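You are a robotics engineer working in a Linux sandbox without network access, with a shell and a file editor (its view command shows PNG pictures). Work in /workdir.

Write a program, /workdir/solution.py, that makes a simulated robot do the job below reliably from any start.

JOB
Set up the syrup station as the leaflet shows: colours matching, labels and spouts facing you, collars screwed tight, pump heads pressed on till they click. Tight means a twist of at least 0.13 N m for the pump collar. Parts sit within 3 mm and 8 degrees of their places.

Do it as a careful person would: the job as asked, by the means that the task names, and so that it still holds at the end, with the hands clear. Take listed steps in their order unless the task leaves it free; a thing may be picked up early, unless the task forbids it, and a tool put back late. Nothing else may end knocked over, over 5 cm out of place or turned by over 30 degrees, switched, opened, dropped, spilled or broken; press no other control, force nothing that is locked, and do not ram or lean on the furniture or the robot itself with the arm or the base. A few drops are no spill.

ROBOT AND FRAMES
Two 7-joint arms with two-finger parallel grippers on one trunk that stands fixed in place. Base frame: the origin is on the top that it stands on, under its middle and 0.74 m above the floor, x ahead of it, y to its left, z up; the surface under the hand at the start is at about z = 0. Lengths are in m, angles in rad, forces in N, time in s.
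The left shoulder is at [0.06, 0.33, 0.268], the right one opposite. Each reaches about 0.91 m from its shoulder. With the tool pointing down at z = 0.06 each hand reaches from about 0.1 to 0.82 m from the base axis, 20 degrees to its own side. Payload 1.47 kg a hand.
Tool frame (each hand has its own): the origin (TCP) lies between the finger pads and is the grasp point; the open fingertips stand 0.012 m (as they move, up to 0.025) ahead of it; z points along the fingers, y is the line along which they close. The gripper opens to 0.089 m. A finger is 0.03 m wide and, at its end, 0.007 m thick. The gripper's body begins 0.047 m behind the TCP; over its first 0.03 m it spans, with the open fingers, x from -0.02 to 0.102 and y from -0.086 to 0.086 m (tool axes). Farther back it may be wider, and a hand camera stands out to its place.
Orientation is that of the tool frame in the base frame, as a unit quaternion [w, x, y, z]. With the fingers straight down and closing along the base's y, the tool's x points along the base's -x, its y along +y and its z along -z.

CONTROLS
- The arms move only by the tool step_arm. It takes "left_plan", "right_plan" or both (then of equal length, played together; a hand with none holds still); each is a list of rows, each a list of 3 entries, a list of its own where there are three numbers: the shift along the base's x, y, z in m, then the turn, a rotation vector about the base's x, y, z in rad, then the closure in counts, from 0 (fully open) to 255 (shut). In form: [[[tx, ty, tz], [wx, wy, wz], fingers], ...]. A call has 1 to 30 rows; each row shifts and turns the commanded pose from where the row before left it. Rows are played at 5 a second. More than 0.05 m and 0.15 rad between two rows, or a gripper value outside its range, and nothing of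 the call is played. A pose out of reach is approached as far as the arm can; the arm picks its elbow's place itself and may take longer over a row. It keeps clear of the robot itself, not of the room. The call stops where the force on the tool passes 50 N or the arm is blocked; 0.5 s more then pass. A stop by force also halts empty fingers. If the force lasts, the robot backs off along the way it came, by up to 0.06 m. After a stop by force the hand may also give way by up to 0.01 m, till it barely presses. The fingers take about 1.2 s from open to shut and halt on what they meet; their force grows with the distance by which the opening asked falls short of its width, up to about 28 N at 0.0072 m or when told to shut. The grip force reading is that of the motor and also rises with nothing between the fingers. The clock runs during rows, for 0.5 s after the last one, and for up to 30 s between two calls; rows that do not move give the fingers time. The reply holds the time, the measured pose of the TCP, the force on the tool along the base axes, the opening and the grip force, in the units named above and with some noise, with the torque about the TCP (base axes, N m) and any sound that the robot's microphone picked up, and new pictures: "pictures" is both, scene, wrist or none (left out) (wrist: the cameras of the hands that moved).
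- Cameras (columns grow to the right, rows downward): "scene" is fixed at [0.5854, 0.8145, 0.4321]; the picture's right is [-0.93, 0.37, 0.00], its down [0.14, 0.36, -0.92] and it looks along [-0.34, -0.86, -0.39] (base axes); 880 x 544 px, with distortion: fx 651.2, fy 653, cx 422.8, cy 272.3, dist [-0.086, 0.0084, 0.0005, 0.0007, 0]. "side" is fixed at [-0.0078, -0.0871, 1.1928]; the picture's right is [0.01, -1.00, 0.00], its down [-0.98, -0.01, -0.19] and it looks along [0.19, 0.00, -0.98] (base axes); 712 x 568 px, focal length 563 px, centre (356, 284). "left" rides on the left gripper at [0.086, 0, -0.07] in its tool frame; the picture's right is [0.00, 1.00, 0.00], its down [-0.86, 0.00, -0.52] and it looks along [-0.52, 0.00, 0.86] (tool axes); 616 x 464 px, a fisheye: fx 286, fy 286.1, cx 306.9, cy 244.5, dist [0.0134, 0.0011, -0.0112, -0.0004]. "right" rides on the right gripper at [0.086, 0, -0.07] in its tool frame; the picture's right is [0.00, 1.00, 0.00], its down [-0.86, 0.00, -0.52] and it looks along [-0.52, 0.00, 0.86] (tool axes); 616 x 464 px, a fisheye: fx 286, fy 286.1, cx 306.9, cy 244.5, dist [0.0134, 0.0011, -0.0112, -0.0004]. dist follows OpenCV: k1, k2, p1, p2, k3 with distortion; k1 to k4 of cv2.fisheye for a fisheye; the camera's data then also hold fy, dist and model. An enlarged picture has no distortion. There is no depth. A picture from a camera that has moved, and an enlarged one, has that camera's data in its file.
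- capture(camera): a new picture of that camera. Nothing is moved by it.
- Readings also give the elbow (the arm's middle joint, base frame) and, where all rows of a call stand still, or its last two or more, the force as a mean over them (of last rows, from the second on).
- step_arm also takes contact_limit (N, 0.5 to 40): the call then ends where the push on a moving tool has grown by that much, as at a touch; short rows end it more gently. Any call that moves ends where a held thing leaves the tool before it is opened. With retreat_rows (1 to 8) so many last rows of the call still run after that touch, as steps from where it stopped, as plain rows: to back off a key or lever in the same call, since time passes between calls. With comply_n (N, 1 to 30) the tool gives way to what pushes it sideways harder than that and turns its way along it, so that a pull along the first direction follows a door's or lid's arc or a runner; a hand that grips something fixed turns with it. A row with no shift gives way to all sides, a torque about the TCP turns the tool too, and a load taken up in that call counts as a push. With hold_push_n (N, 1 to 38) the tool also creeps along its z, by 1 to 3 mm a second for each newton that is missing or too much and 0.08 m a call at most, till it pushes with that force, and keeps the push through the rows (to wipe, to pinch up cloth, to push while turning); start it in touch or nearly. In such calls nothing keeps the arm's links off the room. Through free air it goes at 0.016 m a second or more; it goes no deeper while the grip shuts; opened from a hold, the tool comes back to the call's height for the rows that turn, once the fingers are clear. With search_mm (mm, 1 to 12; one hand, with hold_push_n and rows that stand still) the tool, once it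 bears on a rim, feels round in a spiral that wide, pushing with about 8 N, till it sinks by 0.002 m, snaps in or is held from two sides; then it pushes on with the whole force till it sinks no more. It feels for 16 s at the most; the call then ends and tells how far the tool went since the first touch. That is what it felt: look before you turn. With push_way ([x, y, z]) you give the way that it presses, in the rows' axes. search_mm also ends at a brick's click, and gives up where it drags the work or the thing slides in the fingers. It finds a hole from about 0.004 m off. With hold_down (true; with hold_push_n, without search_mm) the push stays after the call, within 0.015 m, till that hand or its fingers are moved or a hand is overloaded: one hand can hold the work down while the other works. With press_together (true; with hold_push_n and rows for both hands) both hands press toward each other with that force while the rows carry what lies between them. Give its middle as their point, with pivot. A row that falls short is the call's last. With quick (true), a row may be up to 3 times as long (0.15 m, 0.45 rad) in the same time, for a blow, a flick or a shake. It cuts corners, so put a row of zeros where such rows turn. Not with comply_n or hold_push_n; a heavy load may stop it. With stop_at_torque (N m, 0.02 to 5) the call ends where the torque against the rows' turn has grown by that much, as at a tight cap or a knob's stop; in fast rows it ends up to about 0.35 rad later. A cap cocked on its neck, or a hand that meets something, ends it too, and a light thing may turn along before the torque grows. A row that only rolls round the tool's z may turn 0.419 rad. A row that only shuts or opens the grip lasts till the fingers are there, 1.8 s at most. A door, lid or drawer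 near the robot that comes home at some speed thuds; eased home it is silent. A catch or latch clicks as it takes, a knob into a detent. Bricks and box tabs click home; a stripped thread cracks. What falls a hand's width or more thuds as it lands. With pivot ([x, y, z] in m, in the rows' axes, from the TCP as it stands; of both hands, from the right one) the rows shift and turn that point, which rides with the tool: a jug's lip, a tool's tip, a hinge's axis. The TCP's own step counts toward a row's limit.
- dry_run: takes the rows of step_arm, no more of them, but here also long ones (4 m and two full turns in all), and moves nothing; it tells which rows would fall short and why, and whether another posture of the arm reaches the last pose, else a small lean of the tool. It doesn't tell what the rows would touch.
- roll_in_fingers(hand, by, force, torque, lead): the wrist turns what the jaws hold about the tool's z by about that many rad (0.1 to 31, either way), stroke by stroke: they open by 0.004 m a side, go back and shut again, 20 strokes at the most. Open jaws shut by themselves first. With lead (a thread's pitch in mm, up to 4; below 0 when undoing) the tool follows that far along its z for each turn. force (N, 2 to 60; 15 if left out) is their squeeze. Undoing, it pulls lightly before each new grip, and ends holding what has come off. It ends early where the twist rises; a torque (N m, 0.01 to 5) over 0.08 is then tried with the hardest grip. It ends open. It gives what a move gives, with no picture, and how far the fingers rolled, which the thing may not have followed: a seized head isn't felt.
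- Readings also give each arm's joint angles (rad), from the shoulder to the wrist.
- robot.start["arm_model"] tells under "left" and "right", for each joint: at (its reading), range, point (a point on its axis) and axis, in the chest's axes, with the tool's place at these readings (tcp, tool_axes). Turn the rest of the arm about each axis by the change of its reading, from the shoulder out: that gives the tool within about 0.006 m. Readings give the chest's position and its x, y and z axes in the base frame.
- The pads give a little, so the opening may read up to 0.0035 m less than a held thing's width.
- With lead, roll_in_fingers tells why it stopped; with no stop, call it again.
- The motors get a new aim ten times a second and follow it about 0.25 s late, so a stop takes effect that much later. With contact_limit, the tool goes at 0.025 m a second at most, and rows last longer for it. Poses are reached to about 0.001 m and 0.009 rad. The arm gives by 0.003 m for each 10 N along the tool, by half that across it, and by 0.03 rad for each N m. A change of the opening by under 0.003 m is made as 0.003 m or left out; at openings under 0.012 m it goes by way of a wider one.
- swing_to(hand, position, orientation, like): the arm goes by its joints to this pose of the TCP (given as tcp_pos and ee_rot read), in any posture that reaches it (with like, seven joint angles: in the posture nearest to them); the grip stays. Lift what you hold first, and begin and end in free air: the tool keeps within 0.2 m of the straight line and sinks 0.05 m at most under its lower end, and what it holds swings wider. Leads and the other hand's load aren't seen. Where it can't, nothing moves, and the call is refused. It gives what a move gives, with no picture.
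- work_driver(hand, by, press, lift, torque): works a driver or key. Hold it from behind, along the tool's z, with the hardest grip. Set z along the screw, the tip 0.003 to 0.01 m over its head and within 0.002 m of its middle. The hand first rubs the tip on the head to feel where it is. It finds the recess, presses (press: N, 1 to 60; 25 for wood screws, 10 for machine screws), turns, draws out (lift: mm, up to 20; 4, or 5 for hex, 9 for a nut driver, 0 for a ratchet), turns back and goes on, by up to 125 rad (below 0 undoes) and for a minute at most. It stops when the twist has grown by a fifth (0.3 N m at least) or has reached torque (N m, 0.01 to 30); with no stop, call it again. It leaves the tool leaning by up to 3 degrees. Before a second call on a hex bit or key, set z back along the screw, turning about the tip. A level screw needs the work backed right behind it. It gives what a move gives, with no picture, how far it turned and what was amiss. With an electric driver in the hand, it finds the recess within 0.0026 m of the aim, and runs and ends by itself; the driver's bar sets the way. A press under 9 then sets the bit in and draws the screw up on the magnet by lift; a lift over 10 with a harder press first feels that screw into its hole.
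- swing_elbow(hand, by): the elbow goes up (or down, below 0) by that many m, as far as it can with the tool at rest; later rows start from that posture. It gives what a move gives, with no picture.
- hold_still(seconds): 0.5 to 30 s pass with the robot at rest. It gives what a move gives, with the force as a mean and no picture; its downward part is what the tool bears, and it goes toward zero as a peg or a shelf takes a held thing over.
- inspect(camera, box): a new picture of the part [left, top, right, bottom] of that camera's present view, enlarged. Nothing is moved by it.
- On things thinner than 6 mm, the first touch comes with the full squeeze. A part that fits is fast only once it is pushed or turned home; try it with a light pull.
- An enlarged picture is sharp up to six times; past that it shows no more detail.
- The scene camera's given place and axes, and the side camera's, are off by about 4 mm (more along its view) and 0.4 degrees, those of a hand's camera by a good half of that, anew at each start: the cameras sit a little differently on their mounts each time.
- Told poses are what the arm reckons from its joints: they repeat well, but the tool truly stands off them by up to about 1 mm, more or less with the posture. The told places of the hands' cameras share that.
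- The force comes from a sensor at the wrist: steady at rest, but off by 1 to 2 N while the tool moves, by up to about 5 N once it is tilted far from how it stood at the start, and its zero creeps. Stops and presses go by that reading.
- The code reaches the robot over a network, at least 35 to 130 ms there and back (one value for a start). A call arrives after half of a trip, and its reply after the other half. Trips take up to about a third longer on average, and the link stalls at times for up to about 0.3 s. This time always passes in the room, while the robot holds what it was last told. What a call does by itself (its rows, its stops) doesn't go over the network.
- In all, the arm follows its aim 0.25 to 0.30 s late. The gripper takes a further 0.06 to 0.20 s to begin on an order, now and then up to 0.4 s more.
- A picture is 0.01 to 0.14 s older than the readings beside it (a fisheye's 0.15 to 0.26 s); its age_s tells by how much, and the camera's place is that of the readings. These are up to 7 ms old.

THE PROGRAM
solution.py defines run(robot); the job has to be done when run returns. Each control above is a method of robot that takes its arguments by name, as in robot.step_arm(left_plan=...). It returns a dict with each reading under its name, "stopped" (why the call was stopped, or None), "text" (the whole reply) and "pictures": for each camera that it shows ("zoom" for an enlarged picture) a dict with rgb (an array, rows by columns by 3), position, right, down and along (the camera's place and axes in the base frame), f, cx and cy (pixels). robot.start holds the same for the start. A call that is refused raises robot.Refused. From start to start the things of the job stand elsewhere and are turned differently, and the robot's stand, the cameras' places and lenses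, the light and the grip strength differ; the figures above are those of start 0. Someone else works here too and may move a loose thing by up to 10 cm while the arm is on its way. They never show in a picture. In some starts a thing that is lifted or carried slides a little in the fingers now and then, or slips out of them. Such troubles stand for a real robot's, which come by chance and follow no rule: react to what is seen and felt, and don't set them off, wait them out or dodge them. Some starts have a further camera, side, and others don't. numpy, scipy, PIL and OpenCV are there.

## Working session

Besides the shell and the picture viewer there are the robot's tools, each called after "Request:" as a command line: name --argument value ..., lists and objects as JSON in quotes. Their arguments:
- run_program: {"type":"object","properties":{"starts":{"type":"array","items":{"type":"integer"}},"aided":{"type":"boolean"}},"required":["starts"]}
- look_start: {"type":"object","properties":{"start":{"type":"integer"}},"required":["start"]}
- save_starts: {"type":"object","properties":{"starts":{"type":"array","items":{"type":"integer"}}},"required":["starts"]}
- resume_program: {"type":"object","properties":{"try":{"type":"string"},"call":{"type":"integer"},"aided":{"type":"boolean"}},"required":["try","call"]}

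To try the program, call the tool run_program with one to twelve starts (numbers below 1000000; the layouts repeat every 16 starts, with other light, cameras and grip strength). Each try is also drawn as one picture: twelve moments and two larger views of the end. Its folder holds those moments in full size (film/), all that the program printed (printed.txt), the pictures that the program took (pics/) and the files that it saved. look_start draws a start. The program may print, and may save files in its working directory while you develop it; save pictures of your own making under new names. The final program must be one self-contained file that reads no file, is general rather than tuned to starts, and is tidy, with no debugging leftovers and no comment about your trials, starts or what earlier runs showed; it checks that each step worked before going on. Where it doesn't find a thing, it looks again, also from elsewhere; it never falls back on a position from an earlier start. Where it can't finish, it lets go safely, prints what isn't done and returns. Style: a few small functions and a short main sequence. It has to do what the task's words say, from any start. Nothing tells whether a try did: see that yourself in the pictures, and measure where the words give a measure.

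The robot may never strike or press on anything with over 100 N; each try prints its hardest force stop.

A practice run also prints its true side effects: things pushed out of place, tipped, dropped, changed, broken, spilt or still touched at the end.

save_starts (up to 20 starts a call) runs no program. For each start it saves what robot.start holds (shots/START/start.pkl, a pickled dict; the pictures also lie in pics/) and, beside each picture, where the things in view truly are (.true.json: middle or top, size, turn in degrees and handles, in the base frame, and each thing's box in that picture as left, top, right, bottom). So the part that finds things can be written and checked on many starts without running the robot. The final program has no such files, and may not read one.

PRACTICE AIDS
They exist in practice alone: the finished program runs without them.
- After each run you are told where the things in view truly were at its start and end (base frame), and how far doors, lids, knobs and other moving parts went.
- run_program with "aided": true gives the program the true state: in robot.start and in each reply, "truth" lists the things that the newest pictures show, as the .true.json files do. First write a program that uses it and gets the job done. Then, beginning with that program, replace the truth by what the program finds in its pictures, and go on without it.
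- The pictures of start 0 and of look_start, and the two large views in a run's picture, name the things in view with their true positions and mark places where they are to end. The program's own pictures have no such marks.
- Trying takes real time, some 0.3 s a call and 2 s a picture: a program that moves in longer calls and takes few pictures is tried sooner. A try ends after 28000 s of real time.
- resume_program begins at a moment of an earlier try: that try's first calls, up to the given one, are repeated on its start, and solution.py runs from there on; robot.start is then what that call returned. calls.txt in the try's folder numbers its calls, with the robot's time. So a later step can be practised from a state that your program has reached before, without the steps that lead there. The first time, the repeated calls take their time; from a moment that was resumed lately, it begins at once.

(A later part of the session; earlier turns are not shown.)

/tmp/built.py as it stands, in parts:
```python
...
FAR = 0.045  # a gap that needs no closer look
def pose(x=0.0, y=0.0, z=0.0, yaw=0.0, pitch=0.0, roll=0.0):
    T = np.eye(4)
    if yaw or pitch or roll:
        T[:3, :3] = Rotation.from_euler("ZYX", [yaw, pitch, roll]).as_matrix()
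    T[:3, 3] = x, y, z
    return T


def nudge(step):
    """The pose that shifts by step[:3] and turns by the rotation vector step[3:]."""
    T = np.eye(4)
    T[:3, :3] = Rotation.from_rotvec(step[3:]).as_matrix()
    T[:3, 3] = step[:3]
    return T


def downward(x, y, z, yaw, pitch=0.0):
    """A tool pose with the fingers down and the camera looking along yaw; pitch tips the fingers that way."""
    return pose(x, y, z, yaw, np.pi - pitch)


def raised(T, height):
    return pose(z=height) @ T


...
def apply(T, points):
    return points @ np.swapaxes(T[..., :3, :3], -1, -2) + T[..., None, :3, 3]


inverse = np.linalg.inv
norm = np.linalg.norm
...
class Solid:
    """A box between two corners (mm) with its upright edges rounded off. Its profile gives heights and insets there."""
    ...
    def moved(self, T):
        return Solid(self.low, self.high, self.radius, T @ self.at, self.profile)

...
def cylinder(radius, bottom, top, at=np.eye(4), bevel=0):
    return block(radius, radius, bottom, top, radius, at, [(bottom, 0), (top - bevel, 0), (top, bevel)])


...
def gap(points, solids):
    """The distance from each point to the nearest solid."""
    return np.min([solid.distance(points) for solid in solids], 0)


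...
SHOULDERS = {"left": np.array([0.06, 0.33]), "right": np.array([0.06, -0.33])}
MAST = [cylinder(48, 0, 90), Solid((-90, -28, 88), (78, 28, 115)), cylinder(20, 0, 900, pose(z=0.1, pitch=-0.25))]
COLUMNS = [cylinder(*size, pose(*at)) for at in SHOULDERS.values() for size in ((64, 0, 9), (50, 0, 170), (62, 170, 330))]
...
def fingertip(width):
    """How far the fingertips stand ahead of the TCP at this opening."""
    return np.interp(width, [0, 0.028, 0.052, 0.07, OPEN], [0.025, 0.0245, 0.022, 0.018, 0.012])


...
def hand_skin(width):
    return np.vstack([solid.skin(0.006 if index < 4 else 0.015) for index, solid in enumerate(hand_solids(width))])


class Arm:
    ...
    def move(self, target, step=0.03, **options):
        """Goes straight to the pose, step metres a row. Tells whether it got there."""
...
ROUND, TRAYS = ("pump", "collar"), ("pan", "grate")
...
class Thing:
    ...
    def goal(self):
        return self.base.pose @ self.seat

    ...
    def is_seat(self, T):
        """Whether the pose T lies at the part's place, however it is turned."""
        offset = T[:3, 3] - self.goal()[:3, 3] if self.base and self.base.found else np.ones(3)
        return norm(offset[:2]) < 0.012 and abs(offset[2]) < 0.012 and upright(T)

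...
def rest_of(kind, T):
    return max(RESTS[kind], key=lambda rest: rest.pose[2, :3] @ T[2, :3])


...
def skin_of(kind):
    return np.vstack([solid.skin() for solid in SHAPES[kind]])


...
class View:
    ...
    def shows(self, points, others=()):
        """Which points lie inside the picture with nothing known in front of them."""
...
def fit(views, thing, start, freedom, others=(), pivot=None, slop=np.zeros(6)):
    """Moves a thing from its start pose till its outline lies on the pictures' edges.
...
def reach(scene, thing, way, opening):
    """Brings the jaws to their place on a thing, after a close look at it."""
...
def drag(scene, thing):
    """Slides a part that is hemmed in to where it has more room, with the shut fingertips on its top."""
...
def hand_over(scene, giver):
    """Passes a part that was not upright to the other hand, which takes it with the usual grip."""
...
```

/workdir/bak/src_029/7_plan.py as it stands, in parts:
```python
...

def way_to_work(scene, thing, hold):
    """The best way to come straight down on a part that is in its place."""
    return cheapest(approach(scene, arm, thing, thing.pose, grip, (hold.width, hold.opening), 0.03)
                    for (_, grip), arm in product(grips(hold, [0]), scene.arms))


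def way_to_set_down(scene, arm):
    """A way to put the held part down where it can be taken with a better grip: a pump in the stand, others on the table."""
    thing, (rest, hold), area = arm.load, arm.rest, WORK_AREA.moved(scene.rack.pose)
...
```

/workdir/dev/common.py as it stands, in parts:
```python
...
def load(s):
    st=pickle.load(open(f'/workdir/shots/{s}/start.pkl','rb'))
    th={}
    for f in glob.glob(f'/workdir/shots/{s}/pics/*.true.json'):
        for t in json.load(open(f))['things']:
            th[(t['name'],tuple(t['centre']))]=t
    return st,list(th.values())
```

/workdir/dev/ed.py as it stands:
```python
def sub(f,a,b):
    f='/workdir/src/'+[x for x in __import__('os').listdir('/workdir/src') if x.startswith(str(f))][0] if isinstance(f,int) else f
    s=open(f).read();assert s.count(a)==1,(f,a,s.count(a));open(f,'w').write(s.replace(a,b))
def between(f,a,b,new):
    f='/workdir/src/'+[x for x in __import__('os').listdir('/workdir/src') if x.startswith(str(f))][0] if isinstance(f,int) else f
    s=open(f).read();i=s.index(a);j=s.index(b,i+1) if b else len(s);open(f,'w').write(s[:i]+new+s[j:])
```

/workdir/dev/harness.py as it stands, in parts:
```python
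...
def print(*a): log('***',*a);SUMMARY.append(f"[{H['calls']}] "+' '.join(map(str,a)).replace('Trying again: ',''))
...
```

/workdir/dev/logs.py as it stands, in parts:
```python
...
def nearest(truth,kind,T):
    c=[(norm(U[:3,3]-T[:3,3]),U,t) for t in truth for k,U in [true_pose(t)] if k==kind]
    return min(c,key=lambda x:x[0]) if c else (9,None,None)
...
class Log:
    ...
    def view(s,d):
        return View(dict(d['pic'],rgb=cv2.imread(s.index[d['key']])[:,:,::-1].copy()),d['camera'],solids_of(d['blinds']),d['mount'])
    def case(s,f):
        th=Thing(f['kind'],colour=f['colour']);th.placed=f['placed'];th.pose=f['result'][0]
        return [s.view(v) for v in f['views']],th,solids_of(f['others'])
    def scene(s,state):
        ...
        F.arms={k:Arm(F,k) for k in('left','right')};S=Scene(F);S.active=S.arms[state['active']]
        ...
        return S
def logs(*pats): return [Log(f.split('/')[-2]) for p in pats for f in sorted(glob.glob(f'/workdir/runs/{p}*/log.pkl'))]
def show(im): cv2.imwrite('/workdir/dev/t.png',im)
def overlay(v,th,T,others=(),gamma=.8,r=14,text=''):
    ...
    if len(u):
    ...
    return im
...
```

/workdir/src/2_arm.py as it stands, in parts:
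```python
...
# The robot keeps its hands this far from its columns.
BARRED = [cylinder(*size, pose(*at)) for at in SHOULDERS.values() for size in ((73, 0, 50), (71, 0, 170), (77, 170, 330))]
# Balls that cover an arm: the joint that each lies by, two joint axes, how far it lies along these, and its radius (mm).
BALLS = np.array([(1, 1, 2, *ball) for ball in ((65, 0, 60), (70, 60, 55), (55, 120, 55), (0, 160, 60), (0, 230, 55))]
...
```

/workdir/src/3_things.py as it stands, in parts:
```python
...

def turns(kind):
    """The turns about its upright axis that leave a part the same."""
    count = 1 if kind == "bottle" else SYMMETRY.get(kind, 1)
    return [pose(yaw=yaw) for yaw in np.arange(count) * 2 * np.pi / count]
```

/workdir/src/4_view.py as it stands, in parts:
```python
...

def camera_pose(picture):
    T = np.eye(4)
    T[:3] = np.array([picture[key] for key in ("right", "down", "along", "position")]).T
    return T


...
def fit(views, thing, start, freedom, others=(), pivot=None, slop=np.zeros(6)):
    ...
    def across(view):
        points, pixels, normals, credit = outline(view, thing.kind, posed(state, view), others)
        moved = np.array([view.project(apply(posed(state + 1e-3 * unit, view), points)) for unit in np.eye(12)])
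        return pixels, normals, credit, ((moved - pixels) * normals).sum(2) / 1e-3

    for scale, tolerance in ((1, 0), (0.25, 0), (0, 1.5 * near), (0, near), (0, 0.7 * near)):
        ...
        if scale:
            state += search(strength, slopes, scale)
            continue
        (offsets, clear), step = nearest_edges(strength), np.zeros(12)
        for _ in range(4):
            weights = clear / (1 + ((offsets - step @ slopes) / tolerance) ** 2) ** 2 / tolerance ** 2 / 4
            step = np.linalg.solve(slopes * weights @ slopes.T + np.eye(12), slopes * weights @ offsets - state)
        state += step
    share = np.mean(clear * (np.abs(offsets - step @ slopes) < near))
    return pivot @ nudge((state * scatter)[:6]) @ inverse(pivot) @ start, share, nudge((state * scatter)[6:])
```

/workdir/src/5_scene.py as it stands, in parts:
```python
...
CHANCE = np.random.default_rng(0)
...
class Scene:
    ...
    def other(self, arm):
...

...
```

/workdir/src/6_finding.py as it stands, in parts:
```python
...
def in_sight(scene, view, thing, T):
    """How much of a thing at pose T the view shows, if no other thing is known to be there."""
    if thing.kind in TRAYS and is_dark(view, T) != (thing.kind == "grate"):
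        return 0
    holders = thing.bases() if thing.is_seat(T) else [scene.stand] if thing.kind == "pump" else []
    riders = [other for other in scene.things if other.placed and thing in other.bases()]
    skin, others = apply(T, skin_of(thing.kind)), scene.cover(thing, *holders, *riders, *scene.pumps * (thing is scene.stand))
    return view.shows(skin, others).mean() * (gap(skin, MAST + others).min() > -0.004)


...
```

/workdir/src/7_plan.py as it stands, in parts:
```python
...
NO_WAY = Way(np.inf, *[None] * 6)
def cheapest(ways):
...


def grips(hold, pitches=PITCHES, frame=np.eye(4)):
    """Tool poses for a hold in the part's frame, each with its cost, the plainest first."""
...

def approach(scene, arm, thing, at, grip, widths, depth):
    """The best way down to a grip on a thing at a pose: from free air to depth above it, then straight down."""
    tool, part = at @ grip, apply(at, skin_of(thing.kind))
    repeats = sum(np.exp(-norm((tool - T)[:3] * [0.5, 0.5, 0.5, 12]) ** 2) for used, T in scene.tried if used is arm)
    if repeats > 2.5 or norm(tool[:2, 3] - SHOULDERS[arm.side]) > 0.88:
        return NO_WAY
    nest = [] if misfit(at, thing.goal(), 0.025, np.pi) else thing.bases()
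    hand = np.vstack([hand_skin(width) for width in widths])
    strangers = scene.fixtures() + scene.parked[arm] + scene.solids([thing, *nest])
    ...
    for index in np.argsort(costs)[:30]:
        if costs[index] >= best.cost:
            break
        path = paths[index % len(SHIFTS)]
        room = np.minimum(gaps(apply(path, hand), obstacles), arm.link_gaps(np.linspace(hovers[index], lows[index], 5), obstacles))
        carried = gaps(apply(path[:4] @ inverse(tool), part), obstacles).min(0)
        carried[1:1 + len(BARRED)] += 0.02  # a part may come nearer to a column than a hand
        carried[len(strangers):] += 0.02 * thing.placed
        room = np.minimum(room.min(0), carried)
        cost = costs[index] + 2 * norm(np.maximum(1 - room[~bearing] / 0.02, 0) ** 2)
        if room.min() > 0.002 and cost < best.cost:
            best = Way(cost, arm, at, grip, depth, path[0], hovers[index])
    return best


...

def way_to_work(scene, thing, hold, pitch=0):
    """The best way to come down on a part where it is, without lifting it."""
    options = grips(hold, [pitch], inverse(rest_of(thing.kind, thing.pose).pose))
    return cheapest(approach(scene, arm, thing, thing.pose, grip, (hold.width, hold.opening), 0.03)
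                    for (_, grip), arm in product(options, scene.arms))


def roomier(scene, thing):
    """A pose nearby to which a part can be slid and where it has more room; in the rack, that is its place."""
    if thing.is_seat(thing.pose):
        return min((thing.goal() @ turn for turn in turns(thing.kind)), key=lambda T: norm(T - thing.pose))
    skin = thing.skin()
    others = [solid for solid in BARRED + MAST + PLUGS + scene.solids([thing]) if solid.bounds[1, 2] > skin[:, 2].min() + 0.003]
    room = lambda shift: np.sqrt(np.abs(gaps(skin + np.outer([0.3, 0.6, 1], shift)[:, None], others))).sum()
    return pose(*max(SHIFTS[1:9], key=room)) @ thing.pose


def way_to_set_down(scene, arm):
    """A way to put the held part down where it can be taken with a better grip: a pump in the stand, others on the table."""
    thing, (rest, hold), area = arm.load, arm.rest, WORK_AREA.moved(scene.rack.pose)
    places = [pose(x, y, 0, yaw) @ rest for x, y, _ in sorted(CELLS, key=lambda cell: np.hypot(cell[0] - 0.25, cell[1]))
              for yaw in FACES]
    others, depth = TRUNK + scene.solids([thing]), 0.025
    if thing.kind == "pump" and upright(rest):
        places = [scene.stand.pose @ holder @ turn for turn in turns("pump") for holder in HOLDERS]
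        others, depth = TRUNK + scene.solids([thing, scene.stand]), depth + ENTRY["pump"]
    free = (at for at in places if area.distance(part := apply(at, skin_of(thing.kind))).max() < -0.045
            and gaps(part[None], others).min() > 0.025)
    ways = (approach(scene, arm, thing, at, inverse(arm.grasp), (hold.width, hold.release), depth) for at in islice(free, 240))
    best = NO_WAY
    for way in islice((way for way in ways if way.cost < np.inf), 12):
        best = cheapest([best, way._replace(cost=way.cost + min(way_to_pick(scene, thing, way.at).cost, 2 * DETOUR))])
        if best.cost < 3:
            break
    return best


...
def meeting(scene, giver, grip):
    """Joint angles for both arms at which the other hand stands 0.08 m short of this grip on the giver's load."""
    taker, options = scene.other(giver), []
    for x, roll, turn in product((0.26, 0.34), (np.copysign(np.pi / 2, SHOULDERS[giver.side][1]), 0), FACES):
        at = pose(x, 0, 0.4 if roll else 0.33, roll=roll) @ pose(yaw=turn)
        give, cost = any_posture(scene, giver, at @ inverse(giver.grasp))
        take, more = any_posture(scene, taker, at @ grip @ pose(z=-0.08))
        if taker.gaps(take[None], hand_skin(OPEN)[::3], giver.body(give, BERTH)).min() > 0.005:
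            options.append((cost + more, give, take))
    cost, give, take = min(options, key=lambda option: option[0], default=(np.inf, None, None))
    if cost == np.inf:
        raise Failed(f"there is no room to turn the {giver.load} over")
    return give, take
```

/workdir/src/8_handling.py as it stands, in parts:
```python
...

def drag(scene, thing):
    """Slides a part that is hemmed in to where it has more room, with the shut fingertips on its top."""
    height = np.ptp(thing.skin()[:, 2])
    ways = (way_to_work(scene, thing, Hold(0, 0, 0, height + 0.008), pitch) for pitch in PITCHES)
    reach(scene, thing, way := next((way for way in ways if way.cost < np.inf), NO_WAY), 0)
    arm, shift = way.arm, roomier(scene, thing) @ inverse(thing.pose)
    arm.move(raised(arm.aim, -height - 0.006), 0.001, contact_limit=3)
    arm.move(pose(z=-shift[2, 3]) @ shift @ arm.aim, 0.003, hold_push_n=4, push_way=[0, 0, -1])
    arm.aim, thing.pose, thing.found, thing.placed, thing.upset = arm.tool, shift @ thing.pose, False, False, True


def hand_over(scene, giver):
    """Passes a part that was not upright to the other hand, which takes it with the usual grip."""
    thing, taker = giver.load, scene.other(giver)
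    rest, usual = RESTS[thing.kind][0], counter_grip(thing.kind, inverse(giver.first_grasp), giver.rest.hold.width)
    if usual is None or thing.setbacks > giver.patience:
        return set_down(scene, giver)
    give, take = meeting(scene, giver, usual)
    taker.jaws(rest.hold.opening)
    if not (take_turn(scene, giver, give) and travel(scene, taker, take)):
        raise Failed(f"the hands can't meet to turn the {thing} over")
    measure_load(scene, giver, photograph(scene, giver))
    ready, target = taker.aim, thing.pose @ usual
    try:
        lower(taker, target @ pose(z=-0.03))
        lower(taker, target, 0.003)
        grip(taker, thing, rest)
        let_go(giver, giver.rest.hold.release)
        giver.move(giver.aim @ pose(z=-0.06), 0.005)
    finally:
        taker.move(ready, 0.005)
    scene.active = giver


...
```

```bash
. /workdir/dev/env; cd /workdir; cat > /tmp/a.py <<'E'
import sys;sys.path.insert(0,'dev')
from logs import *
O=pickle.load(open('runs/033_start13/probe.pkl','rb'))
B=[Solid((-93,-63,0),(82,63,112),63,pose(.06,.33)),cylinder(69,112,170,pose(.06,.33)),cylinder(75,170,330,pose(.06,.33))]
print([ (round(gap(apply(o['T'],hand_skin(o['w'])),B).min()*1e3)) for o in O if 6<=o['row']<=30 and o['z']>.04])
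E
python /tmp/a.py; dev/lg 032_start35 84 135 | cut -c1-260; echo; dev/lg 032_start35 800 1262 | grep -v "load \|SWING\|PUSH\|touch\|line_up\|proud\|seat" | cut -c1-150 | awk '{k=$0;sub(/^\[[^]]*\]/,"",k);sub(/cpu.*/,"",k)} !(k in s){s[k];print}' | head -70
```

```text
[-1, -1, -1, -1, 0, 0, 0, 0, -1, -1, -1, -1, -1, -1, -14, -20, -12, 1, 1, -1, 0, -10, -10, -20, -12, -1, -1, 0, 0, -2, -8, -20, -12, -5, 0, 0, 1, -2, -8, -20, -8, -1, -1, -1, -1, -2, 0, 0, 0, 1, 1, 0, -9, -12, -12, -1, 0, 1, -8, -12, -12, -1, 0, 0, -6, -12, -6, 1, 0, 1, -12, -5, -1, -1, -1, -1, -2, 0, 0, 0, -1, -1, -1, -1, 1, 1, 1, 1, 0, 0, 0, 0, -3, -1, -1, -1]
[92 141s] reach locate r pan ok 0.57 at [171.2 283.1 0. ] moved [-22.1 0.7 0. ] err [ -1.8 -84.9 0. ] -0.2deg !!
[92 141s] *** Trying again: the pan is not where it was
[94 145s] ==== advance pan 7 cpu 35 rss 209
[94 145s] go_over pan r c1.5 pitch0 sw-0.5 sh5 at [195.6 265. 30.4]
[100 152s] review locate r pan ok 0.53 at [172.1 284. 0. ] moved [0.9 0.9 0. ] err [ -0.9 -84. 0. ] -0.2deg !!
[104 161s] reach locate r pan NO 0.37 at [172.2 284. 0. ] moved [ 0.2 -0. 0. ] err [ -0.8 -84. 0. ] -0.6deg !!
[104 161s] *** Trying again: the pan is not where it was
[106 165s] ==== advance pan 7 cpu 36 rss 209
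[109 166s] look_for locate r pan ok 0.92 at [172.8 368.6 0. ] moved [0.6 0.6 0. ] err [-0.2 0.6 0. ] -0.2deg 
[109 166s] go_over pan r c4.5 pitch0 sw-0.5 sh5 at [197. 293.5 30.4]
[112 170s] dry_run stopped: None [] right hand would fall short: row 8 (row 8: the arm would meet the robot's body; short by 0.017 m and 0.0 rad; no clear posture reaches
[112 170s] *** Trying again: the right hand can't get down to the pan
[112 170s] ==== advance pan 7 cpu 39 rss 209
[112 170s] go_over pan r c5.7 pitch0 sw0.0 sh5 at [197. 298.5 30.4]
[115 179s] dry_run stopped: None [] right hand would fall short: row 7, 8 (row 7: the arm would meet the robot's body; short by 0.004 m and 0.0 rad; no clear posture reac
[115 179s] *** Trying again: the right hand can't get down to the pan
[115 179s] ==== advance pan 7 cpu 42 rss 209
[115 179s] go_over pan l c5.7 pitch14 sw-0.5 sh0 at [197.6 447.7 33.4]
[121 195s] SWING off by 0.17
[132 211s] reach locate l pan ok 0.83 at [171.5 367.5 0. ] moved [-1.3 -1.1 0. ] err [-1.5 -0.5 0. ] -1.2deg 

[801 1458s] grip -> width 27.6
[801 1458s] DROP yellow head from 190
[803 1464s] step_arm stopped: None heard: thud [([-0.1, -0.5, -0.7])] 
[804 1465s] *** The yellow head has slipped out of the jaws.
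[807 1468s] ==== advance red head 11 cpu 167 rss 209
[810 1489s] choose_view -> left [ 379.9 -180.6 360.3] yaw -0
[813 1490s] look_for locate l yellow head ok 0.90 at [ 440.9 -112.5 14. ] moved [ 0.7 -0.3 0. ] err [ 2.7 25.4 25. ] 89.7deg tilt 90 !!
[813 1490s] go_over red head r c0.5 pitch0 sw0.0 sh0 at [ 462. -365.3 42.2]
[829 1538s] reach locate r red head ok 0.99 at [ 461.2 -365. 27. ] moved [-0.8 0.3 0. ] err [-45.3 -0.4 27. ] -179.9deg tilt 180 !!
[833 1544s] grip -> width 14.7
[847 1568s] grip -> width 28.0
[853 1577s] go_over red head l c0.2 pitch0 sw0.0 sh0 at [347.4 87.7 207.5]
[877 1604s] check locate l red head ok 0.86 at [349.5 88.2 164. ] moved [ 1.7 -0.5 0. ] err [ 2. -0.4 -1. ] -0.1deg 
[877 1604s] go_over red head r c0.0 pitch0 sw0.0 sh0 at [349.5 88.2 229.5]
[892 1628s] reach locate r red head ok 0.92 at [346.4 87.7 164. ] moved [-3.1 -0.6 0. ] err [-1.1 -0.9 -1. ] 0.3deg 
[900 1644s] in row 3 (right hand): the force on the tool passed its limit at 50 N (the readings are from after the stop) heard: snap [([ 0.7, -1.1, 1.
[908 1657s] check locate r red head ok 0.90 at [346.6 87.8 158.8] moved [0.2 0.1 0. ] err [-0.9 -0.8 -1.2] 0.1deg 
[908 1657s] ==== advance green head 12 cpu 209 rss 211
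[908 1657s] go_over green head NONE
[908 1657s] *** Trying again: there is no room to handle the green head
[908 1657s] ==== advance yellow head 13 cpu 226 rss 211
[908 1657s] go_over yellow head l c2.5 pitch0 sw0.0 sh0 at [ 408.1 -134.2 60.8]
[925 1708s] reach locate l yellow head ok 0.89 at [ 440.4 -112.5 14. ] moved [-0.5 -0. 0. ] err [ 2.2 25.3 25. ] 89.1deg tilt 90 !!
[935 1728s] look_for locate l yellow head ok 0.86 at [ 479.1 -113.2 7. ] moved [-0. 0.2 0. ] err [ 6.4 -0.3 21. ] 17.4deg tilt 67 !!
[935 1728s] go_over yellow head r c3.1 pitch23 sw0.0 sh0 at [ 442.8 -138.9 31.8]
[952 1781s] reach locate r yellow head ok 0.92 at [ 478.4 -113.9 7. ] moved [-0.7 -0.7 0. ] err [ 5.7 -1. 21. ] 17.6deg tilt 67 !!
[956 1787s] grip -> width 6.6
[958 1792s] *** Trying again: there is no room to turn the yellow head over
[958 1792s] go_over yellow head r c2.2 pitch23 sw0.0 sh5 at [180. -26.6 31.8]
[973 1815s] look_for locate r yellow head ok 0.92 at [197.2 14.7 7. ] moved [ 0.3 0.4 -0. ] err [ 4.8 1.4 21. ] 18.1deg tilt 67 !!
[973 1815s] go_over yellow head l c1.4 pitch23 sw0.0 sh0 at [178.3 -25.6 31.8]
[989 1896s] reach locate l yellow head ok 0.88 at [197.9 17. 7. ] moved [0.8 2.3 0. ] err [ 5.6 3.7 21. ] 18.2deg tilt 67 !!
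[995 1906s] go_over yellow head l c2.0 pitch23 sw0.0 sh0 at [180. -13.4 31.8]
[1011 1934s] scan locate l green head NO 0.47 at [ 332.6 -191.2 7. ] moved [-3. -8.8 0. ] err [ 0.6 -10.5 20. ] -48.5deg tilt 74 !!
[1012 1934s] look_for locate l yellow head ok 0.91 at [161.2 -51.1 7. ] moved [0.3 0.3 0. ] err [-5.4 -0.9 21. ] 17.4deg tilt 67 !!
[1012 1934s] go_over yellow head r c2.5 pitch23 sw0.0 sh0 at [180.6 -11.1 31.8]
[1029 2018s] reach locate r yellow head ok 0.92 at [161.4 -53.3 7. ] moved [ 0.2 -2.2 -0. ] err [-5.3 -3.1 21. ] 17.6deg tilt 67 !!
[1035 2027s] go_over yellow head r c2.3 pitch23 sw0.0 sh0 at [180. 13.4 31.8]
[1051 2057s] look_for locate r yellow head ok 0.85 at [199.6 53.1 7. ] moved [-0.1 0.2 0. ] err [ 4.9 3. 21. ] 18.4deg tilt 67 !!
[1051 2057s] go_over yellow head l c2.8 pitch23 sw0.0 sh0 at [180.3 13.1 31.8]
[1068 2138s] reach locate l yellow head ok 0.87 at [199.9 54.1 7. ] moved [ 0.3 1. -0. ] err [ 5.2 4. 21. ] 18.3deg tilt 67 !!
[1074 2148s] go_over yellow head l c2.9 pitch23 sw0.0 sh0 at [ 180. -106.6 31.8]
[1089 2190s] scan locate l green head NO 0.60 at [ 337.1 -187.3 7. ] moved [ 1.5 -5. 0. ] err [ 5.1 -6.6 20. ] -43.0deg tilt 74 !!
[1090 2190s] look_for locate l yellow head ok 0.88 at [199. -67.8 7. ] moved [0.2 0. 0. ] err [ 5.7 1.9 21. ] 17.9deg tilt 67 !!
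[1090 2190s] go_over yellow head l c3.1 pitch23 sw-0.5 sh0 at [ 180. -108. 31.8]
[1100 2255s] reach locate l yellow head ok 0.92 at [198.3 -68.8 7. ] moved [-0.7 -1. 0. ] err [ 4.9 1. 21. ] 17.9deg tilt 67 !!
[1106 2264s] go_over yellow head l c4.3 pitch23 sw0.0 sh0 at [186.6 20. 31.8]
[1107 2290s] REFUSED swing_to it found no way there; nothing moved [ 9.6 -2.9 0. 23. 3.3 13.8 -22.8] [186.6 20. 242.8]
[1124 2316s] scan locate l green head NO 0.52 at [ 337.9 -196. 7. ] moved [ 2.3 -13.6 0. ] err [ 5.9 -15.3 20. ] -46.7deg tilt 74 !!
[1125 2316s] look_for locate l yellow head ok 0.94 at [146.6 39.3 7. ] moved [0.4 0.4 0. ] err [-1.1 5.9 21. ] 17.7deg tilt 67 !!
[1125 2316s] go_over yellow head r c2.9 pitch23 sw0.0 sh0 at [186.8 20.2 31.8]
[1141 2395s] reach locate r yellow head ok 0.93 at [146.6 39.1 7. ] moved [ 0. -0.2 0. ] err [-1.1 5.7 21. ] 17.9deg tilt 67 !!
[1147 2405s] go_over yellow head r c5.0 pitch23 sw0.0 sh0 at [186.6 -60. 31.8]
[1162 2446s] look_for locate r yellow head ok 0.94 at [146.9 -40.2 7. ] moved [ 0.3 0.3 -0. ] err [-0.9 6.1 21. ] 17.8deg tilt 67 !!
[1162 2446s] go_over yellow head l c3.9 pitch23 sw0.0 sh0 at [186.8 -60. 31.8]
[1178 2524s] reach locate l yellow head ok 0.95 at [147.5 -40.7 7. ] moved [ 0.6 -0.5 0. ] err [-0.4 5.6 21. ] 17.8deg tilt 67 !!
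[1184 2534s] go_over yellow head l c6.3 pitch23 sw0.0 sh0 at [180. 53.4 31.8]
[1184 2534s] REFUSED swing_to it found no way there; nothing moved [13.5 -2.3 0.3 21. -2.1 14.3 2.2] [176. -24.3 286.1]
[1201 2584s] look_for locate l yellow head ok 0.91 at [198.6 94.9 7. ] moved [0.3 0.2 0. ] err [ 4.9 1.7 21. ] 18.1deg tilt 67 !!
[1201 2584s] go_over yellow head r c3.4 pitch23 sw0.0 sh0 at [179.1 54.9 31.8]
[1218 2663s] reach locate r yellow head ok 0.89 at [198.3 94.7 7. ] moved [-0.3 -0.1 0. ] err [ 4.6 1.6 21. ] 18.4deg tilt 67 !!
[1224 2673s] go_over yellow head r c5.9 pitch23 sw0.0 sh0 at [ 186.6 -100. 31.8]
[1240 2720s] look_for locate r yellow head ok 0.94 at [148.6 -81. 7. ] moved [0.4 0.4 0. ] err [-1.1 5.7 21. ] 17.4deg tilt 67 !!
[1240 2720s] go_over yellow head l c4.4 pitch23 sw0.0 sh0 at [ 188.7 -100.3 31.8]
[1256 2798s] reach locate l yellow head ok 0.94 at [149. -81.2 7. ] moved [ 0.4 -0.2 -0. ] err [-0.7 5.4 21. ] 17.4deg tilt 67 !!
[1262 2808s] *** Stopped: the yellow head won't go into its place
[1262 2808s] go_over yellow head l c5.6 pitch23 sw0.0 sh0 at [180. 93.4 31.8]
```

```bash
. /workdir/dev/env; cd /workdir; F() { dev/lg $1 $2 $3 | grep -v "load \|SWING\|line_up\|proud\|seat\|==== adv" | cut -c1-${5:-150} | awk '{k=$0;sub(/^\[[^]]*\]/,"",k);sub(/cpu.*/,"",k)} !(k in s){s[k];print}' | head -$4; }; F 032_start33 770 790 12; F 032_start33 872 950 30; echo; F 032_start45 765 812 20;  F 032_start45 1255 1341 22
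```

```text
[771 1388s] grip -> width 27.9
[771 1388s] DROP yellow head from 46
[774 1392s] *** The yellow head has slipped out of the jaws.
[780 1398s] look_for locate r yellow head ok 0.87 at [ -8.6 226.3 7. ] moved [0.3 0.1 0. ] err [-1.7 -3.1 21. ] 17.6deg tilt 67 !!
[780 1398s] go_over green head r c1.6 pitch0 sw0.0 sh0 at [143.9 -5.3 48.5]
[790 1440s] reach locate r green head ok 0.62 at [143.5 -5.2 10. ] moved [-0.4 0.1 0. ] err [-1.3 -1.9 10. ] 3.0deg tilt 11 !!
[872 1566s] dry_run stopped: None [] right hand would fall short: row 7 (row 7: the arm would meet the robot's body; short by 0.013 m and 0.0 rad; no 
[872 1566s] *** Trying again: the right hand can't get down to the yellow head
[872 1566s] go_over yellow head l c4.3 pitch23 sw-0.5 sh11 at [-22.5 259.4 67.4]
[881 1584s] dry_run stopped: None [] left hand would fall short: row 8, 9 (row 8: the arm would meet the robot's body; short by 0.015 m and 0.0 rad; n
[881 1584s] *** Trying again: the left hand can't get down to the yellow head
[881 1584s] go_over yellow head r c4.7 pitch23 sw0.5 sh5 at [-22.5 259.4 67.4]
[890 1601s] go_over yellow head l c5.8 pitch23 sw-0.5 sh11 at [-22.5 259.4 67.4]
[899 1617s] go_over yellow head l c5.5 pitch32 sw0.0 sh5 at [-26. 266.6 67.7]
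[902 1621s] dry_run stopped: None [] left hand would fall short: row 8 (row 8: the arm would meet the robot's body; short by 0.025 m and 0.0 rad; no c
[902 1621s] go_over yellow head r c6.4 pitch32 sw1.0 sh11 at [-15.8 255.1 67.7]
[917 1655s] step_arm stopped: None [([-1.5, 0. , -0.2])] time: 1655.4
[917 1655s] *** Trying again: the right hand was stopped on its way down
[919 1659s] go_over yellow head l c6.6 pitch32 sw0.0 sh5 at [-15.8 255.1 67.7]
[935 1687s] reach locate l yellow head ok 0.92 at [-10.2 225.8 7. ] moved [-1.6 -0.5 0. ] err [-3.3 -3.6 21. ] 17.1deg tilt 67 !!
[939 1698s] in row 26 (left hand): touch [([-0.2, 0.3, 0.6])] 
[940 1702s] PUSH 4 None [([-52.8, 219.9, 28.7])] ["left joints allow a turn about the tool's z of: [3.491, -2.793]", 'stops so far: 1, the hardest at 
[945 1707s] look_for locate l yellow head ok 0.86 at [ -9.2 224.4 7. ] moved [ 0.1 -0.5 -0. ] err [-2.4 -5. 21. ] 17.7deg tilt 67 !!
[945 1707s] go_over yellow head NONE
[945 1707s] *** Trying again: there is no room to handle the yellow head
[945 1707s] *** Stopped: the yellow head won't go into its place
[949 1762s] *** Not done: yellow head
[949 1762s] end

[766 1335s] step_arm stopped: None heard: thud [([-0.6, 0.8, -0.4])] 
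[767 1336s] *** The red head has slipped out of the jaws.
[773 1341s] look_for locate l red head ok 0.97 at [ 389.2 -247.1 27. ] moved [-0.1 -0.1 -0. ] err [-33.8 29.6 27. ] -179.8deg tilt 180 !!
[773 1341s] go_over green head r c3.4 pitch32 sw0.0 sh5 at [109.5 232.6 42.7]
[791 1394s] reach locate r green head ok 0.91 at [102.4 241.5 0. ] moved [-0.8 3. 0. ] err [-1.5 2.5 0. ] -0.3deg 
[792 1396s] step_arm stopped: None [([ 0. , 0.1, -0.7])] time: 1395.7
[792 1396s] *** Trying again: the right hand was stopped on its way down
[794 1399s] go_over yellow head r c0.3 pitch0 sw0.0 sh0 at [ 60.3 139.1 38.5]
[805 1416s] reach locate r yellow head ok 0.85 at [ 62.8 139. 0. ] moved [ 2.5 -0.1 0. ] err [ 1.3 -0.4 0. ] -0.1deg 
[809 1422s] grip -> width 27.7
[809 1422s] DROP yellow head from 47
[812 1426s] *** The yellow head has slipped out of the jaws.
[1261 2328s] dry_run stopped: None [] left hand would fall short: row 8, 9 (row 8: the arm would meet the robot's body; short by 0.008 m and 0.0 rad; 
[1261 2328s] *** Trying again: the left hand can't get down to the green head
[1261 2328s] go_over green head r c14.4 pitch40 sw0.0 sh5 at [ 70.9 222.7 31.7]
[1270 2347s] dry_run stopped: None [] right hand would fall short: row 8, 9 (row 8: the arm would meet the robot's body; short by 0.009 m and 0.0 rad;
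[1270 2347s] *** Trying again: the right hand can't get down to the green head
[1270 2347s] go_over green head l c14.9 pitch40 sw0.0 sh5 at [ 70.9 222.7 31.7]
[1280 2368s] dry_run stopped: None [] left hand would fall short: row 8, 9 (row 8: the arm would meet the robot's body; short by 0.009 m and 0.0 rad; 
[1280 2368s] go_over green head l c15.4 pitch40 sw0.0 sh5 at [ 70.9 222.7 31.7]
[1283 2373s] go_over green head r c4.8 pitch23 sw0.0 sh5 at [ 58.5 220. 64.6]
[1301 2408s] reach locate r green head ok 0.95 at [100.6 234.7 14. ] moved [1.3 0.9 0. ] err [ 19.9 -14.4 25. ] -89.8deg tilt 90 !!
[1305 2420s] in row 30 (right hand): touch [([ 0.8, -0.5, 0.9])] 
[1306 2424s] PUSH 4 None [([ 58.5, 172.6, 28.8])] ["right joints allow a turn about the tool's z of: [1.222, -1.222]"] [([0.8, 1.9, 3.7])]
[1311 2429s] look_for locate r green head ok 0.87 at [100.6 233.5 14. ] moved [-0.1 -0.3 -0. ] err [ 18. -15.7 25. ] -89.3deg tilt 90 !!
[1311 2429s] go_over green head l c4.2 pitch32 sw0.0 sh5 at [ 55.3 220.2 64.9]
[1330 2483s] reach locate l green head ok 0.96 at [100.5 232.9 14. ] moved [-0.2 -0.6 0. ] err [ 17.8 -16.3 25. ] -89.7deg tilt 90 !!
[1335 2496s] in row 3 (left hand): touch [([-0.2, 0.5, 1.3])] 
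[1336 2500s] PUSH 4 None [([ 54.3, 170.3, 28.6])] ["left joints allow a turn about the tool's z of: [2.793, -0.349]"] [([0.3, 4.4, 5.4])]
[1341 2506s] look_for locate l green head ok 0.86 at [100.5 233. 14. ] moved [-0.1 -0.1 0. ] err [ 18.2 -16.2 25. ] -90.0deg tilt 90 !!
[1341 2506s] go_over green head NONE
[1341 2506s] *** Trying again: there is no room to handle the green head
[1341 2506s] *** Stopped: the green head won't go into its place
```

```bash
. /workdir/dev/env; cd /workdir; grep "locate . pan" runs/032_start35/log.txt | head -3 | cut -c1-170; cat > /tmp/a.py <<'E'
import sys;sys.path.insert(0,'dev')
from logs import *
ims=[]
for run,calls in (('032_start42',[48]),('032_start35',None)):
    L=Log(run)
    fs=[f for f in L.fits if f['kind']=='pan' and 'locate' in f['who'] and (f['call'] in calls if calls else f['call']<105)]
    for f in fs[:5]:
        vs,th,oth=L.case(f);T=f['result'][0]
        im=overlay(vs[0],th,T,oth);im=cv2.resize(im,(500,int(500*im.shape[0]/im.shape[1])),interpolation=cv2.INTER_AREA);im=cv2.copyMakeBorder(im,0,max(0,500-im.shape[0]),0,0,0)[:500]
        cv2.putText(im,f"{run} {f['call']} {f['result'][1]:.2f}",(2,12),0,.45,(0,255,255),1);ims.append(im)
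while len(ims)%3: ims.append(ims[0]*0)
show(np.vstack([np.hstack(ims[i:i+3]) for i in range(0,len(ims),3)]))
E
python /tmp/a.py
```

```text
[52 64s]   look_for locate l pan ok 0.93 at [193.3 282.4   0. ] moved [-2.7  0.4  0. ] err [0.3 0.4 0. ] 0.3deg 
[92 141s]   reach locate r pan ok 0.57 at [171.2 283.1   0. ] moved [-22.1   0.7   0. ] err [ -1.8 -84.9   0. ] -0.2deg  !!
[100 152s]   review locate r pan ok 0.53 at [172.1 284.    0. ] moved [0.9 0.9 0. ] err [ -0.9 -84.    0. ] -0.2deg  !!
```

View /workdir/dev/t.png

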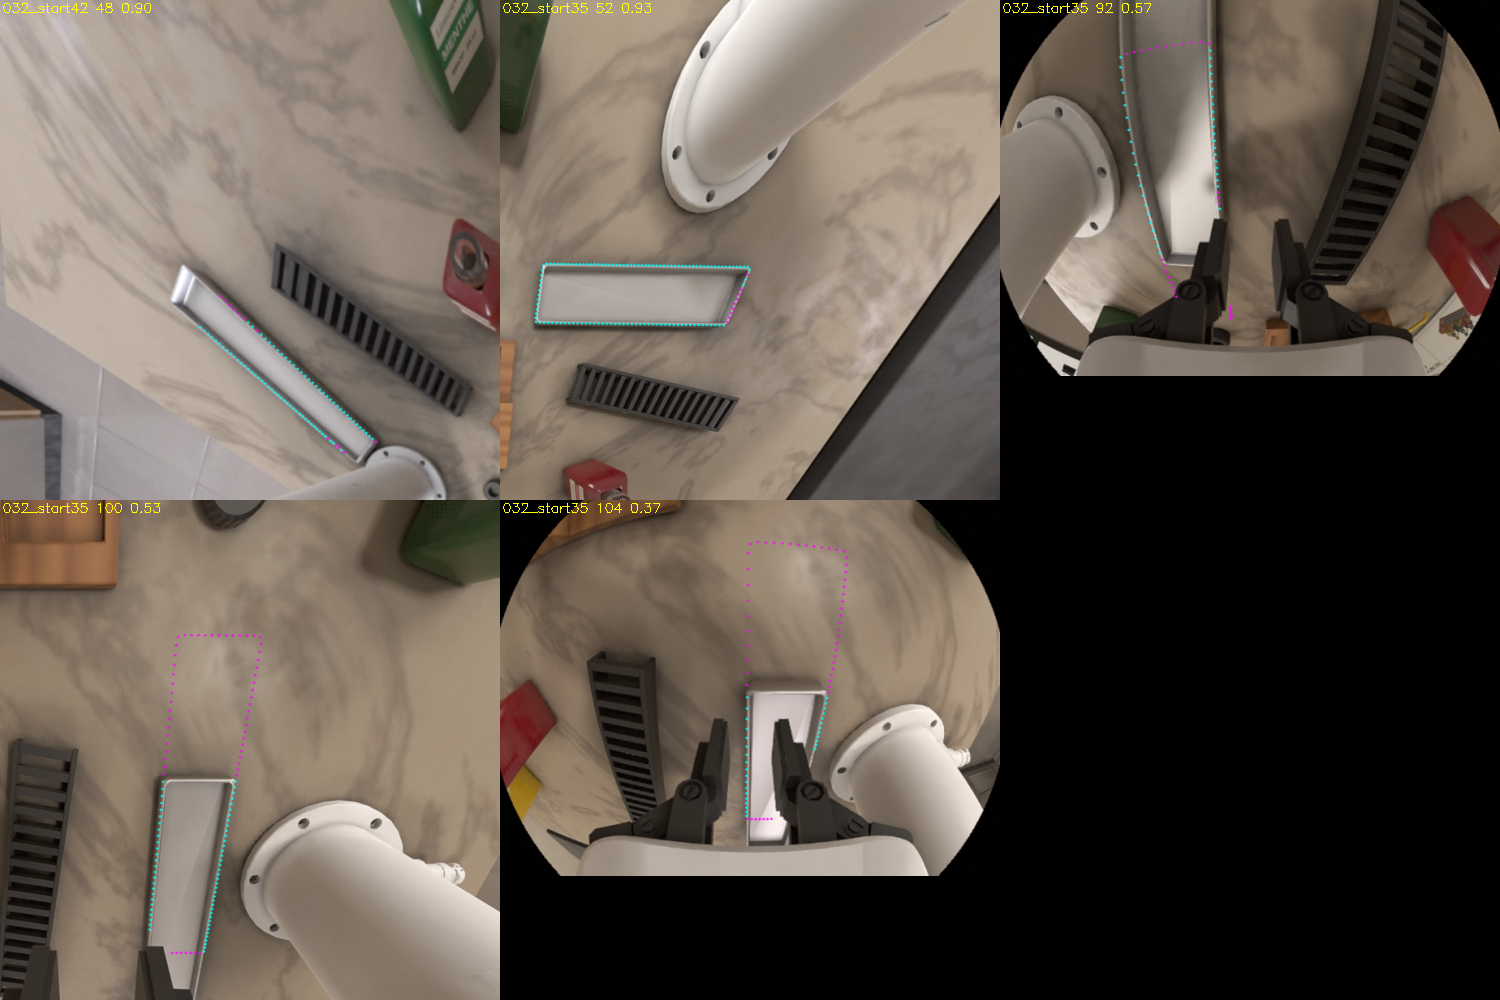

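```bash
. /workdir/dev/env; cd /workdir; cat > /tmp/e.py <<'E'
import sys;sys.path.insert(0,'/workdir/dev')
from ed import *
between(2,"BARRED = [","# Balls that cover",'''BARRED = [solid.moved(pose(*at)) for at in SHOULDERS.values()
          for solid in (Solid((-92, -62, 0), (81, 62, 112), 62), cylinder(69, 112, 170), cylinder(76, 170, 330))]
''')
# tray ends count more
sub(4,'''        return pixels, normals, credit, ((moved - pixels) * normals).sum(2) / 1e-3
''','''        return pixels, normals, credit, ((moved - pixels) * normals).sum(2) / 1e-3, points
''')
sub(4,'''    share = np.mean(clear * (np.abs(offsets - step @ slopes) < near))
''','''    ends = tray_ends(thing.kind, np.vstack([line[4] for line in lines])).any(0)
    share = np.average(clear * (np.abs(offsets - step @ slopes) < near), weights=1 + END_WEIGHT * ends)
''')
sub(4,"def camera_pose(",'''END_WEIGHT = 3  # only its short ends tell where a tray lies along its length


def camera_pose(''')
sub(3,'''def turns(kind):''','''def tray_ends(kind, points):
    """Which of these points of a part lie at the one end and which at the other, if it is a tray."""
    return (np.outer([1, -1], points[:, 1]) > 0.112) & (kind in TRAYS)


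def turns(kind):''')
sub(6,'''    return view.shows(skin, others).mean() * (gap(skin, MAST + others).min() > -0.004)
''','''    shown = view.shows(skin, others)
    whole = thing.kind not in TRAYS or max(shown[end].mean() for end in tray_ends(thing.kind, skin_of(thing.kind))) > 0.7
    return shown.mean() * (whole and gap(skin, MAST + COLUMNS + others).min() > -0.004)
''')
# approach without carrying
sub(7,'''def approach(scene, arm, thing, at, grip, widths, depth):''','''def approach(scene, arm, thing, at, grip, widths, depth, carry=True):''')
sub(7,"        room = np.minimum(room.min(0), carried)\n","        room = np.minimum(room.min(0), carried if carry else FAR)\n")
between(7,"def way_to_work(","def roomier(",'''def way_to_work(scene, thing, hold):
    """The best way to come straight down on a part, without lifting it."""
    options = grips(hold, [0], inverse(rest_of(thing.kind, thing.pose).pose))
    return cheapest(approach(scene, arm, thing, thing.pose, grip, (hold.width, hold.opening), 0.03, carry=False)
                    for (_, grip), arm in product(options, scene.arms))


''')
sub(7,'''def way_to_set_down(''','''def way_to_drag(scene, thing, target):
    """The best way to bring the shut fingertips just over a part and draw it to the target, with the hand leaning if need be."""
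    skin, spot = thing.skin(), thing.pose @ inverse(rest_of(thing.kind, thing.pose).pose)
    for leans in ([0], [0.35, -0.35], [0.7, -0.7]):
        options = [inverse(thing.pose) @ downward(x, y, skin[:, 2].max() + 0.006, yaw)
                   @ pose(roll=lean) @ pose(0, -0.01 * lean, -fingertip(0))
                   for (x, y, _), yaw, lean in product((spot[:3, 3], skin.mean(0)), np.arange(12) * np.pi / 6, leans)]
        ways = [approach(scene, arm, thing, thing.pose, grip, [0], 0.03, carry=False) for grip in options for arm in scene.arms]
        for way in sorted((way for way in ways if way.cost < np.inf), key=lambda way: way.cost):
            if approach(scene, way.arm, thing, target, way.grip, [0], 0.03, carry=False).cost < np.inf:
                return way
    return NO_WAY


def way_to_set_down(''')
between(7,"    taker, options = scene.other(giver), []","        give, cost = any_posture",'''    taker, side, options = scene.other(giver), np.sign(SHOULDERS[giver.side][1]), []
    spins = np.array([nudge([0, 0, 0, *spin]) for spin in CHANCE.uniform(-np.pi, np.pi, (2000, 3))])
    inward = (spins @ inverse(giver.grasp))[:, :3, 2] @ [0.2, -side, -0.6] + (spins @ grip)[:, :3, 2] @ [0.2, side, -0.6]
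    for spin in spins[np.argsort(-inward)[:30]]:
        at = pose(CHANCE.uniform(0.24, 0.38), 0, CHANCE.uniform(0.33, 0.42)) @ spin
''')
between(8,"def drag(scene, thing):","def hand_over(",'''def drag(scene, thing):
    """Slides a part that is hemmed in to where it has more room, with the shut fingertips on its top."""
    target = roomier(scene, thing)
    reach(scene, thing, way := way_to_drag(scene, thing, target), 0)
    arm, shift = way.arm, (target - thing.pose)[:3, 3] * [1, 1, 0]
    arm.move(raised(arm.aim, -np.ptp(thing.skin()[:, 2]) - 0.004), 0.001, contact_limit=3)
    arm.move(pose(*shift) @ arm.aim, 0.003, hold_push_n=4, push_way=[0, 0, -1])
    arm.aim, thing.pose, thing.placed = arm.tool, target, thing.is_seat(target)
    thing.found, thing.upset = thing.placed, thing.upset or thing.kind not in TRAYS


''')
sub(7,'''        return min((thing.goal() @ turn for turn in turns(thing.kind)), key=lambda T: norm(T - thing.pose))''','''        return pose(*(thing.goal() - thing.pose)[:3, 3]) @ thing.pose''')
E
python /tmp/e.py; grep -n "def roomier" -A10 src/7_plan.py; cat dev/t_trays.py | head -30; cat dev/t_tumble.py
```

```text
120:def roomier(scene, thing):
121-    """A pose nearby to which a part can be slid and where it has more room; in the rack, that is its place."""
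122-    if thing.is_seat(thing.pose):
123-        return pose(*(thing.goal() - thing.pose)[:3, 3]) @ thing.pose
124-    skin = thing.skin()
125-    others = [solid for solid in BARRED + MAST + PLUGS + scene.solids([thing]) if solid.bounds[1, 2] > skin[:, 2].min() + 0.003]
126-    room = lambda shift: np.sqrt(np.abs(gaps(skin + np.outer([0.3, 0.6, 1], shift)[:, None], others))).sum()
127-    return pose(*max(SHIFTS[1:9], key=room)) @ thing.pose
128-
129-
130-def way_to_drag(scene, thing, target):
from logs import *
import time
for L in logs(*sys.argv[1:]):
    S=L.scene(L.states[min(L.states)]);r={'pan':[0,0,0],'grate':[0,0,0]}
    for t in S.things[1:]: t.found=False;t.pose=None
    for e in [e for e in L.events if e['who']=='survey'][1:9]:
        v=L.view(e['view'])
        for th in S.things[6:8]:
            U=[U for t in e['truth'] for k,U in [true_pose(t)] if k==th.kind]
            if U and U[0][2,3]>.005: continue
            ms=sorted([match(S,v,th,g_) for g_ in guesses(S,v,th)],key=lambda x:-x[1])[:4];ms=[m for m in ms if m[1]>.55 and in_sight(S,v,th,m[0])>.6]
            vis=bool(U) and v.shows(apply(U[0],skin_of(th.kind))).mean()>.8 and norm(U[0][:3,3]-v.eye)<.66
            good=bool(ms) and bool(U) and norm((ms[0][0]-U[0])[:2,3])<.02
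            r[th.kind][0]+=good;r[th.kind][1]+=vis and not good;r[th.kind][2]+=bool(ms) and not good
            if ms and not good: print('   false',th.kind,e['call'],'%.2f'%ms[0][1],ms[0][0][:2,3]*1e3)
    print(L.run,'good/missed/false',{k:[int(x) for x in v] for k,v in r.items()},flush=True)
"""offline: parts start tumbled. usage: t_tumble.py verbose layout kind:index..."""
import sim,os
from sim import *
sim.VERB=int(sys.argv[1]);n=int(sys.argv[2]);lay=[list(x) for x in LAY[n]]
for a in sys.argv[3:]:
    k,i=a.split(':');it=[x for x in lay if x[0]==k and upright(x[2])][0];T=it[2]
    if k=='pump': T=pose(*map(float,os.environ.get("AT",".25,-.05").split(",")),0,1.)
    it[2]=pose(*T[:2,3],0,heading(T))@TUMBLED[k][int(i)].pose
sim.play(n,lay)
```

```bash
. /workdir/dev/env; cd /workdir; cat > /tmp/a.py <<'E'
import sys;sys.path.insert(0,'dev')
from logs import *
import logs as M
R={}
for L in logs('029_','032_'):
    best={}
    for f in L.fits:
        if f['kind'] in TRAYS and f['truth']:
            who='load' if 'measure_load' in f['who'] else 'reach' if 'reach' in f['who'] else 'look' if 'locate' in f['who'] else 'review' if 'review' in f['who'][:2] else None
            k=(f['call'],f['kind'],who)
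            if who and (k not in best or f['result'][1]>best[k]['result'][1]): best[k]=f
    for (c,kind,who),f in best.items():
        vs,th,oth=L.case(f);T,s,_=fit(vs,th,f['start'],f['freedom'],oth,f['pivot']);d,U,t=nearest(f['truth'],kind,T)
        if U is None: continue
        e=norm((U-T)[:2,3]);R.setdefault((kind,who,e<.007),[]).append((round(s,2),round(f['result'][1],2)))
for k in sorted(R): print(k,len(R[k]),[(float(a),float(b)) for a,b in (sorted(R[k])[:7] if k[2] else sorted(R[k])[::-1][:7])],'median',np.median(R[k],0).round(2).tolist())
E
python /tmp/a.py
```

```text
('grate', 'load', np.True_) 33 [(0.67, 0.74), (0.72, 0.68), (0.78, 0.75), (0.78, 0.76), (0.79, 0.76), (0.79, 0.8), (0.82, 0.78)] median [0.88, 0.86]
('grate', 'look', np.False_) 1 [(0.91, 0.92)] median [0.91, 0.92]
('grate', 'look', np.True_) 20 [(0.74, 0.78), (0.75, 0.7), (0.77, 0.82), (0.79, 0.74), (0.81, 0.76), (0.86, 0.82), (0.87, 0.84)] median [0.9, 0.88]
('grate', 'reach', np.False_) 6 [(0.82, 0.81), (0.7, 0.7), (0.54, 0.64), (0.45, 0.49), (0.13, 0.19), (0.0, 0.0)] median [0.5, 0.56]
('grate', 'reach', np.True_) 43 [(0.59, 0.65), (0.59, 0.68), (0.63, 0.66), (0.63, 0.74), (0.65, 0.66), (0.67, 0.66), (0.67, 0.69)] median [0.78, 0.76]
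('pan', 'load', np.True_) 39 [(0.63, 0.72), (0.64, 0.76), (0.68, 0.74), (0.7, 0.72), (0.7, 0.76), (0.71, 0.68), (0.73, 0.83)] median [0.84, 0.86]
('pan', 'look', np.False_) 2 [(0.9, 0.9), (0.36, 0.52)] median [0.63, 0.71]
('pan', 'look', np.True_) 23 [(0.65, 0.61), (0.67, 0.63), (0.69, 0.6), (0.72, 0.61), (0.75, 0.74), (0.76, 0.66), (0.78, 0.84)] median [0.92, 0.96]
('pan', 'reach', np.False_) 4 [(0.42, 0.57), (0.32, 0.44), (0.26, 0.44), (0.22, 0.37)] median [0.29, 0.44]
('pan', 'reach', np.True_) 32 [(0.62, 0.65), (0.69, 0.72), (0.69, 0.79), (0.72, 0.69), (0.73, 0.75), (0.73, 0.76), (0.76, 0.84)] median [0.84, 0.86]
```

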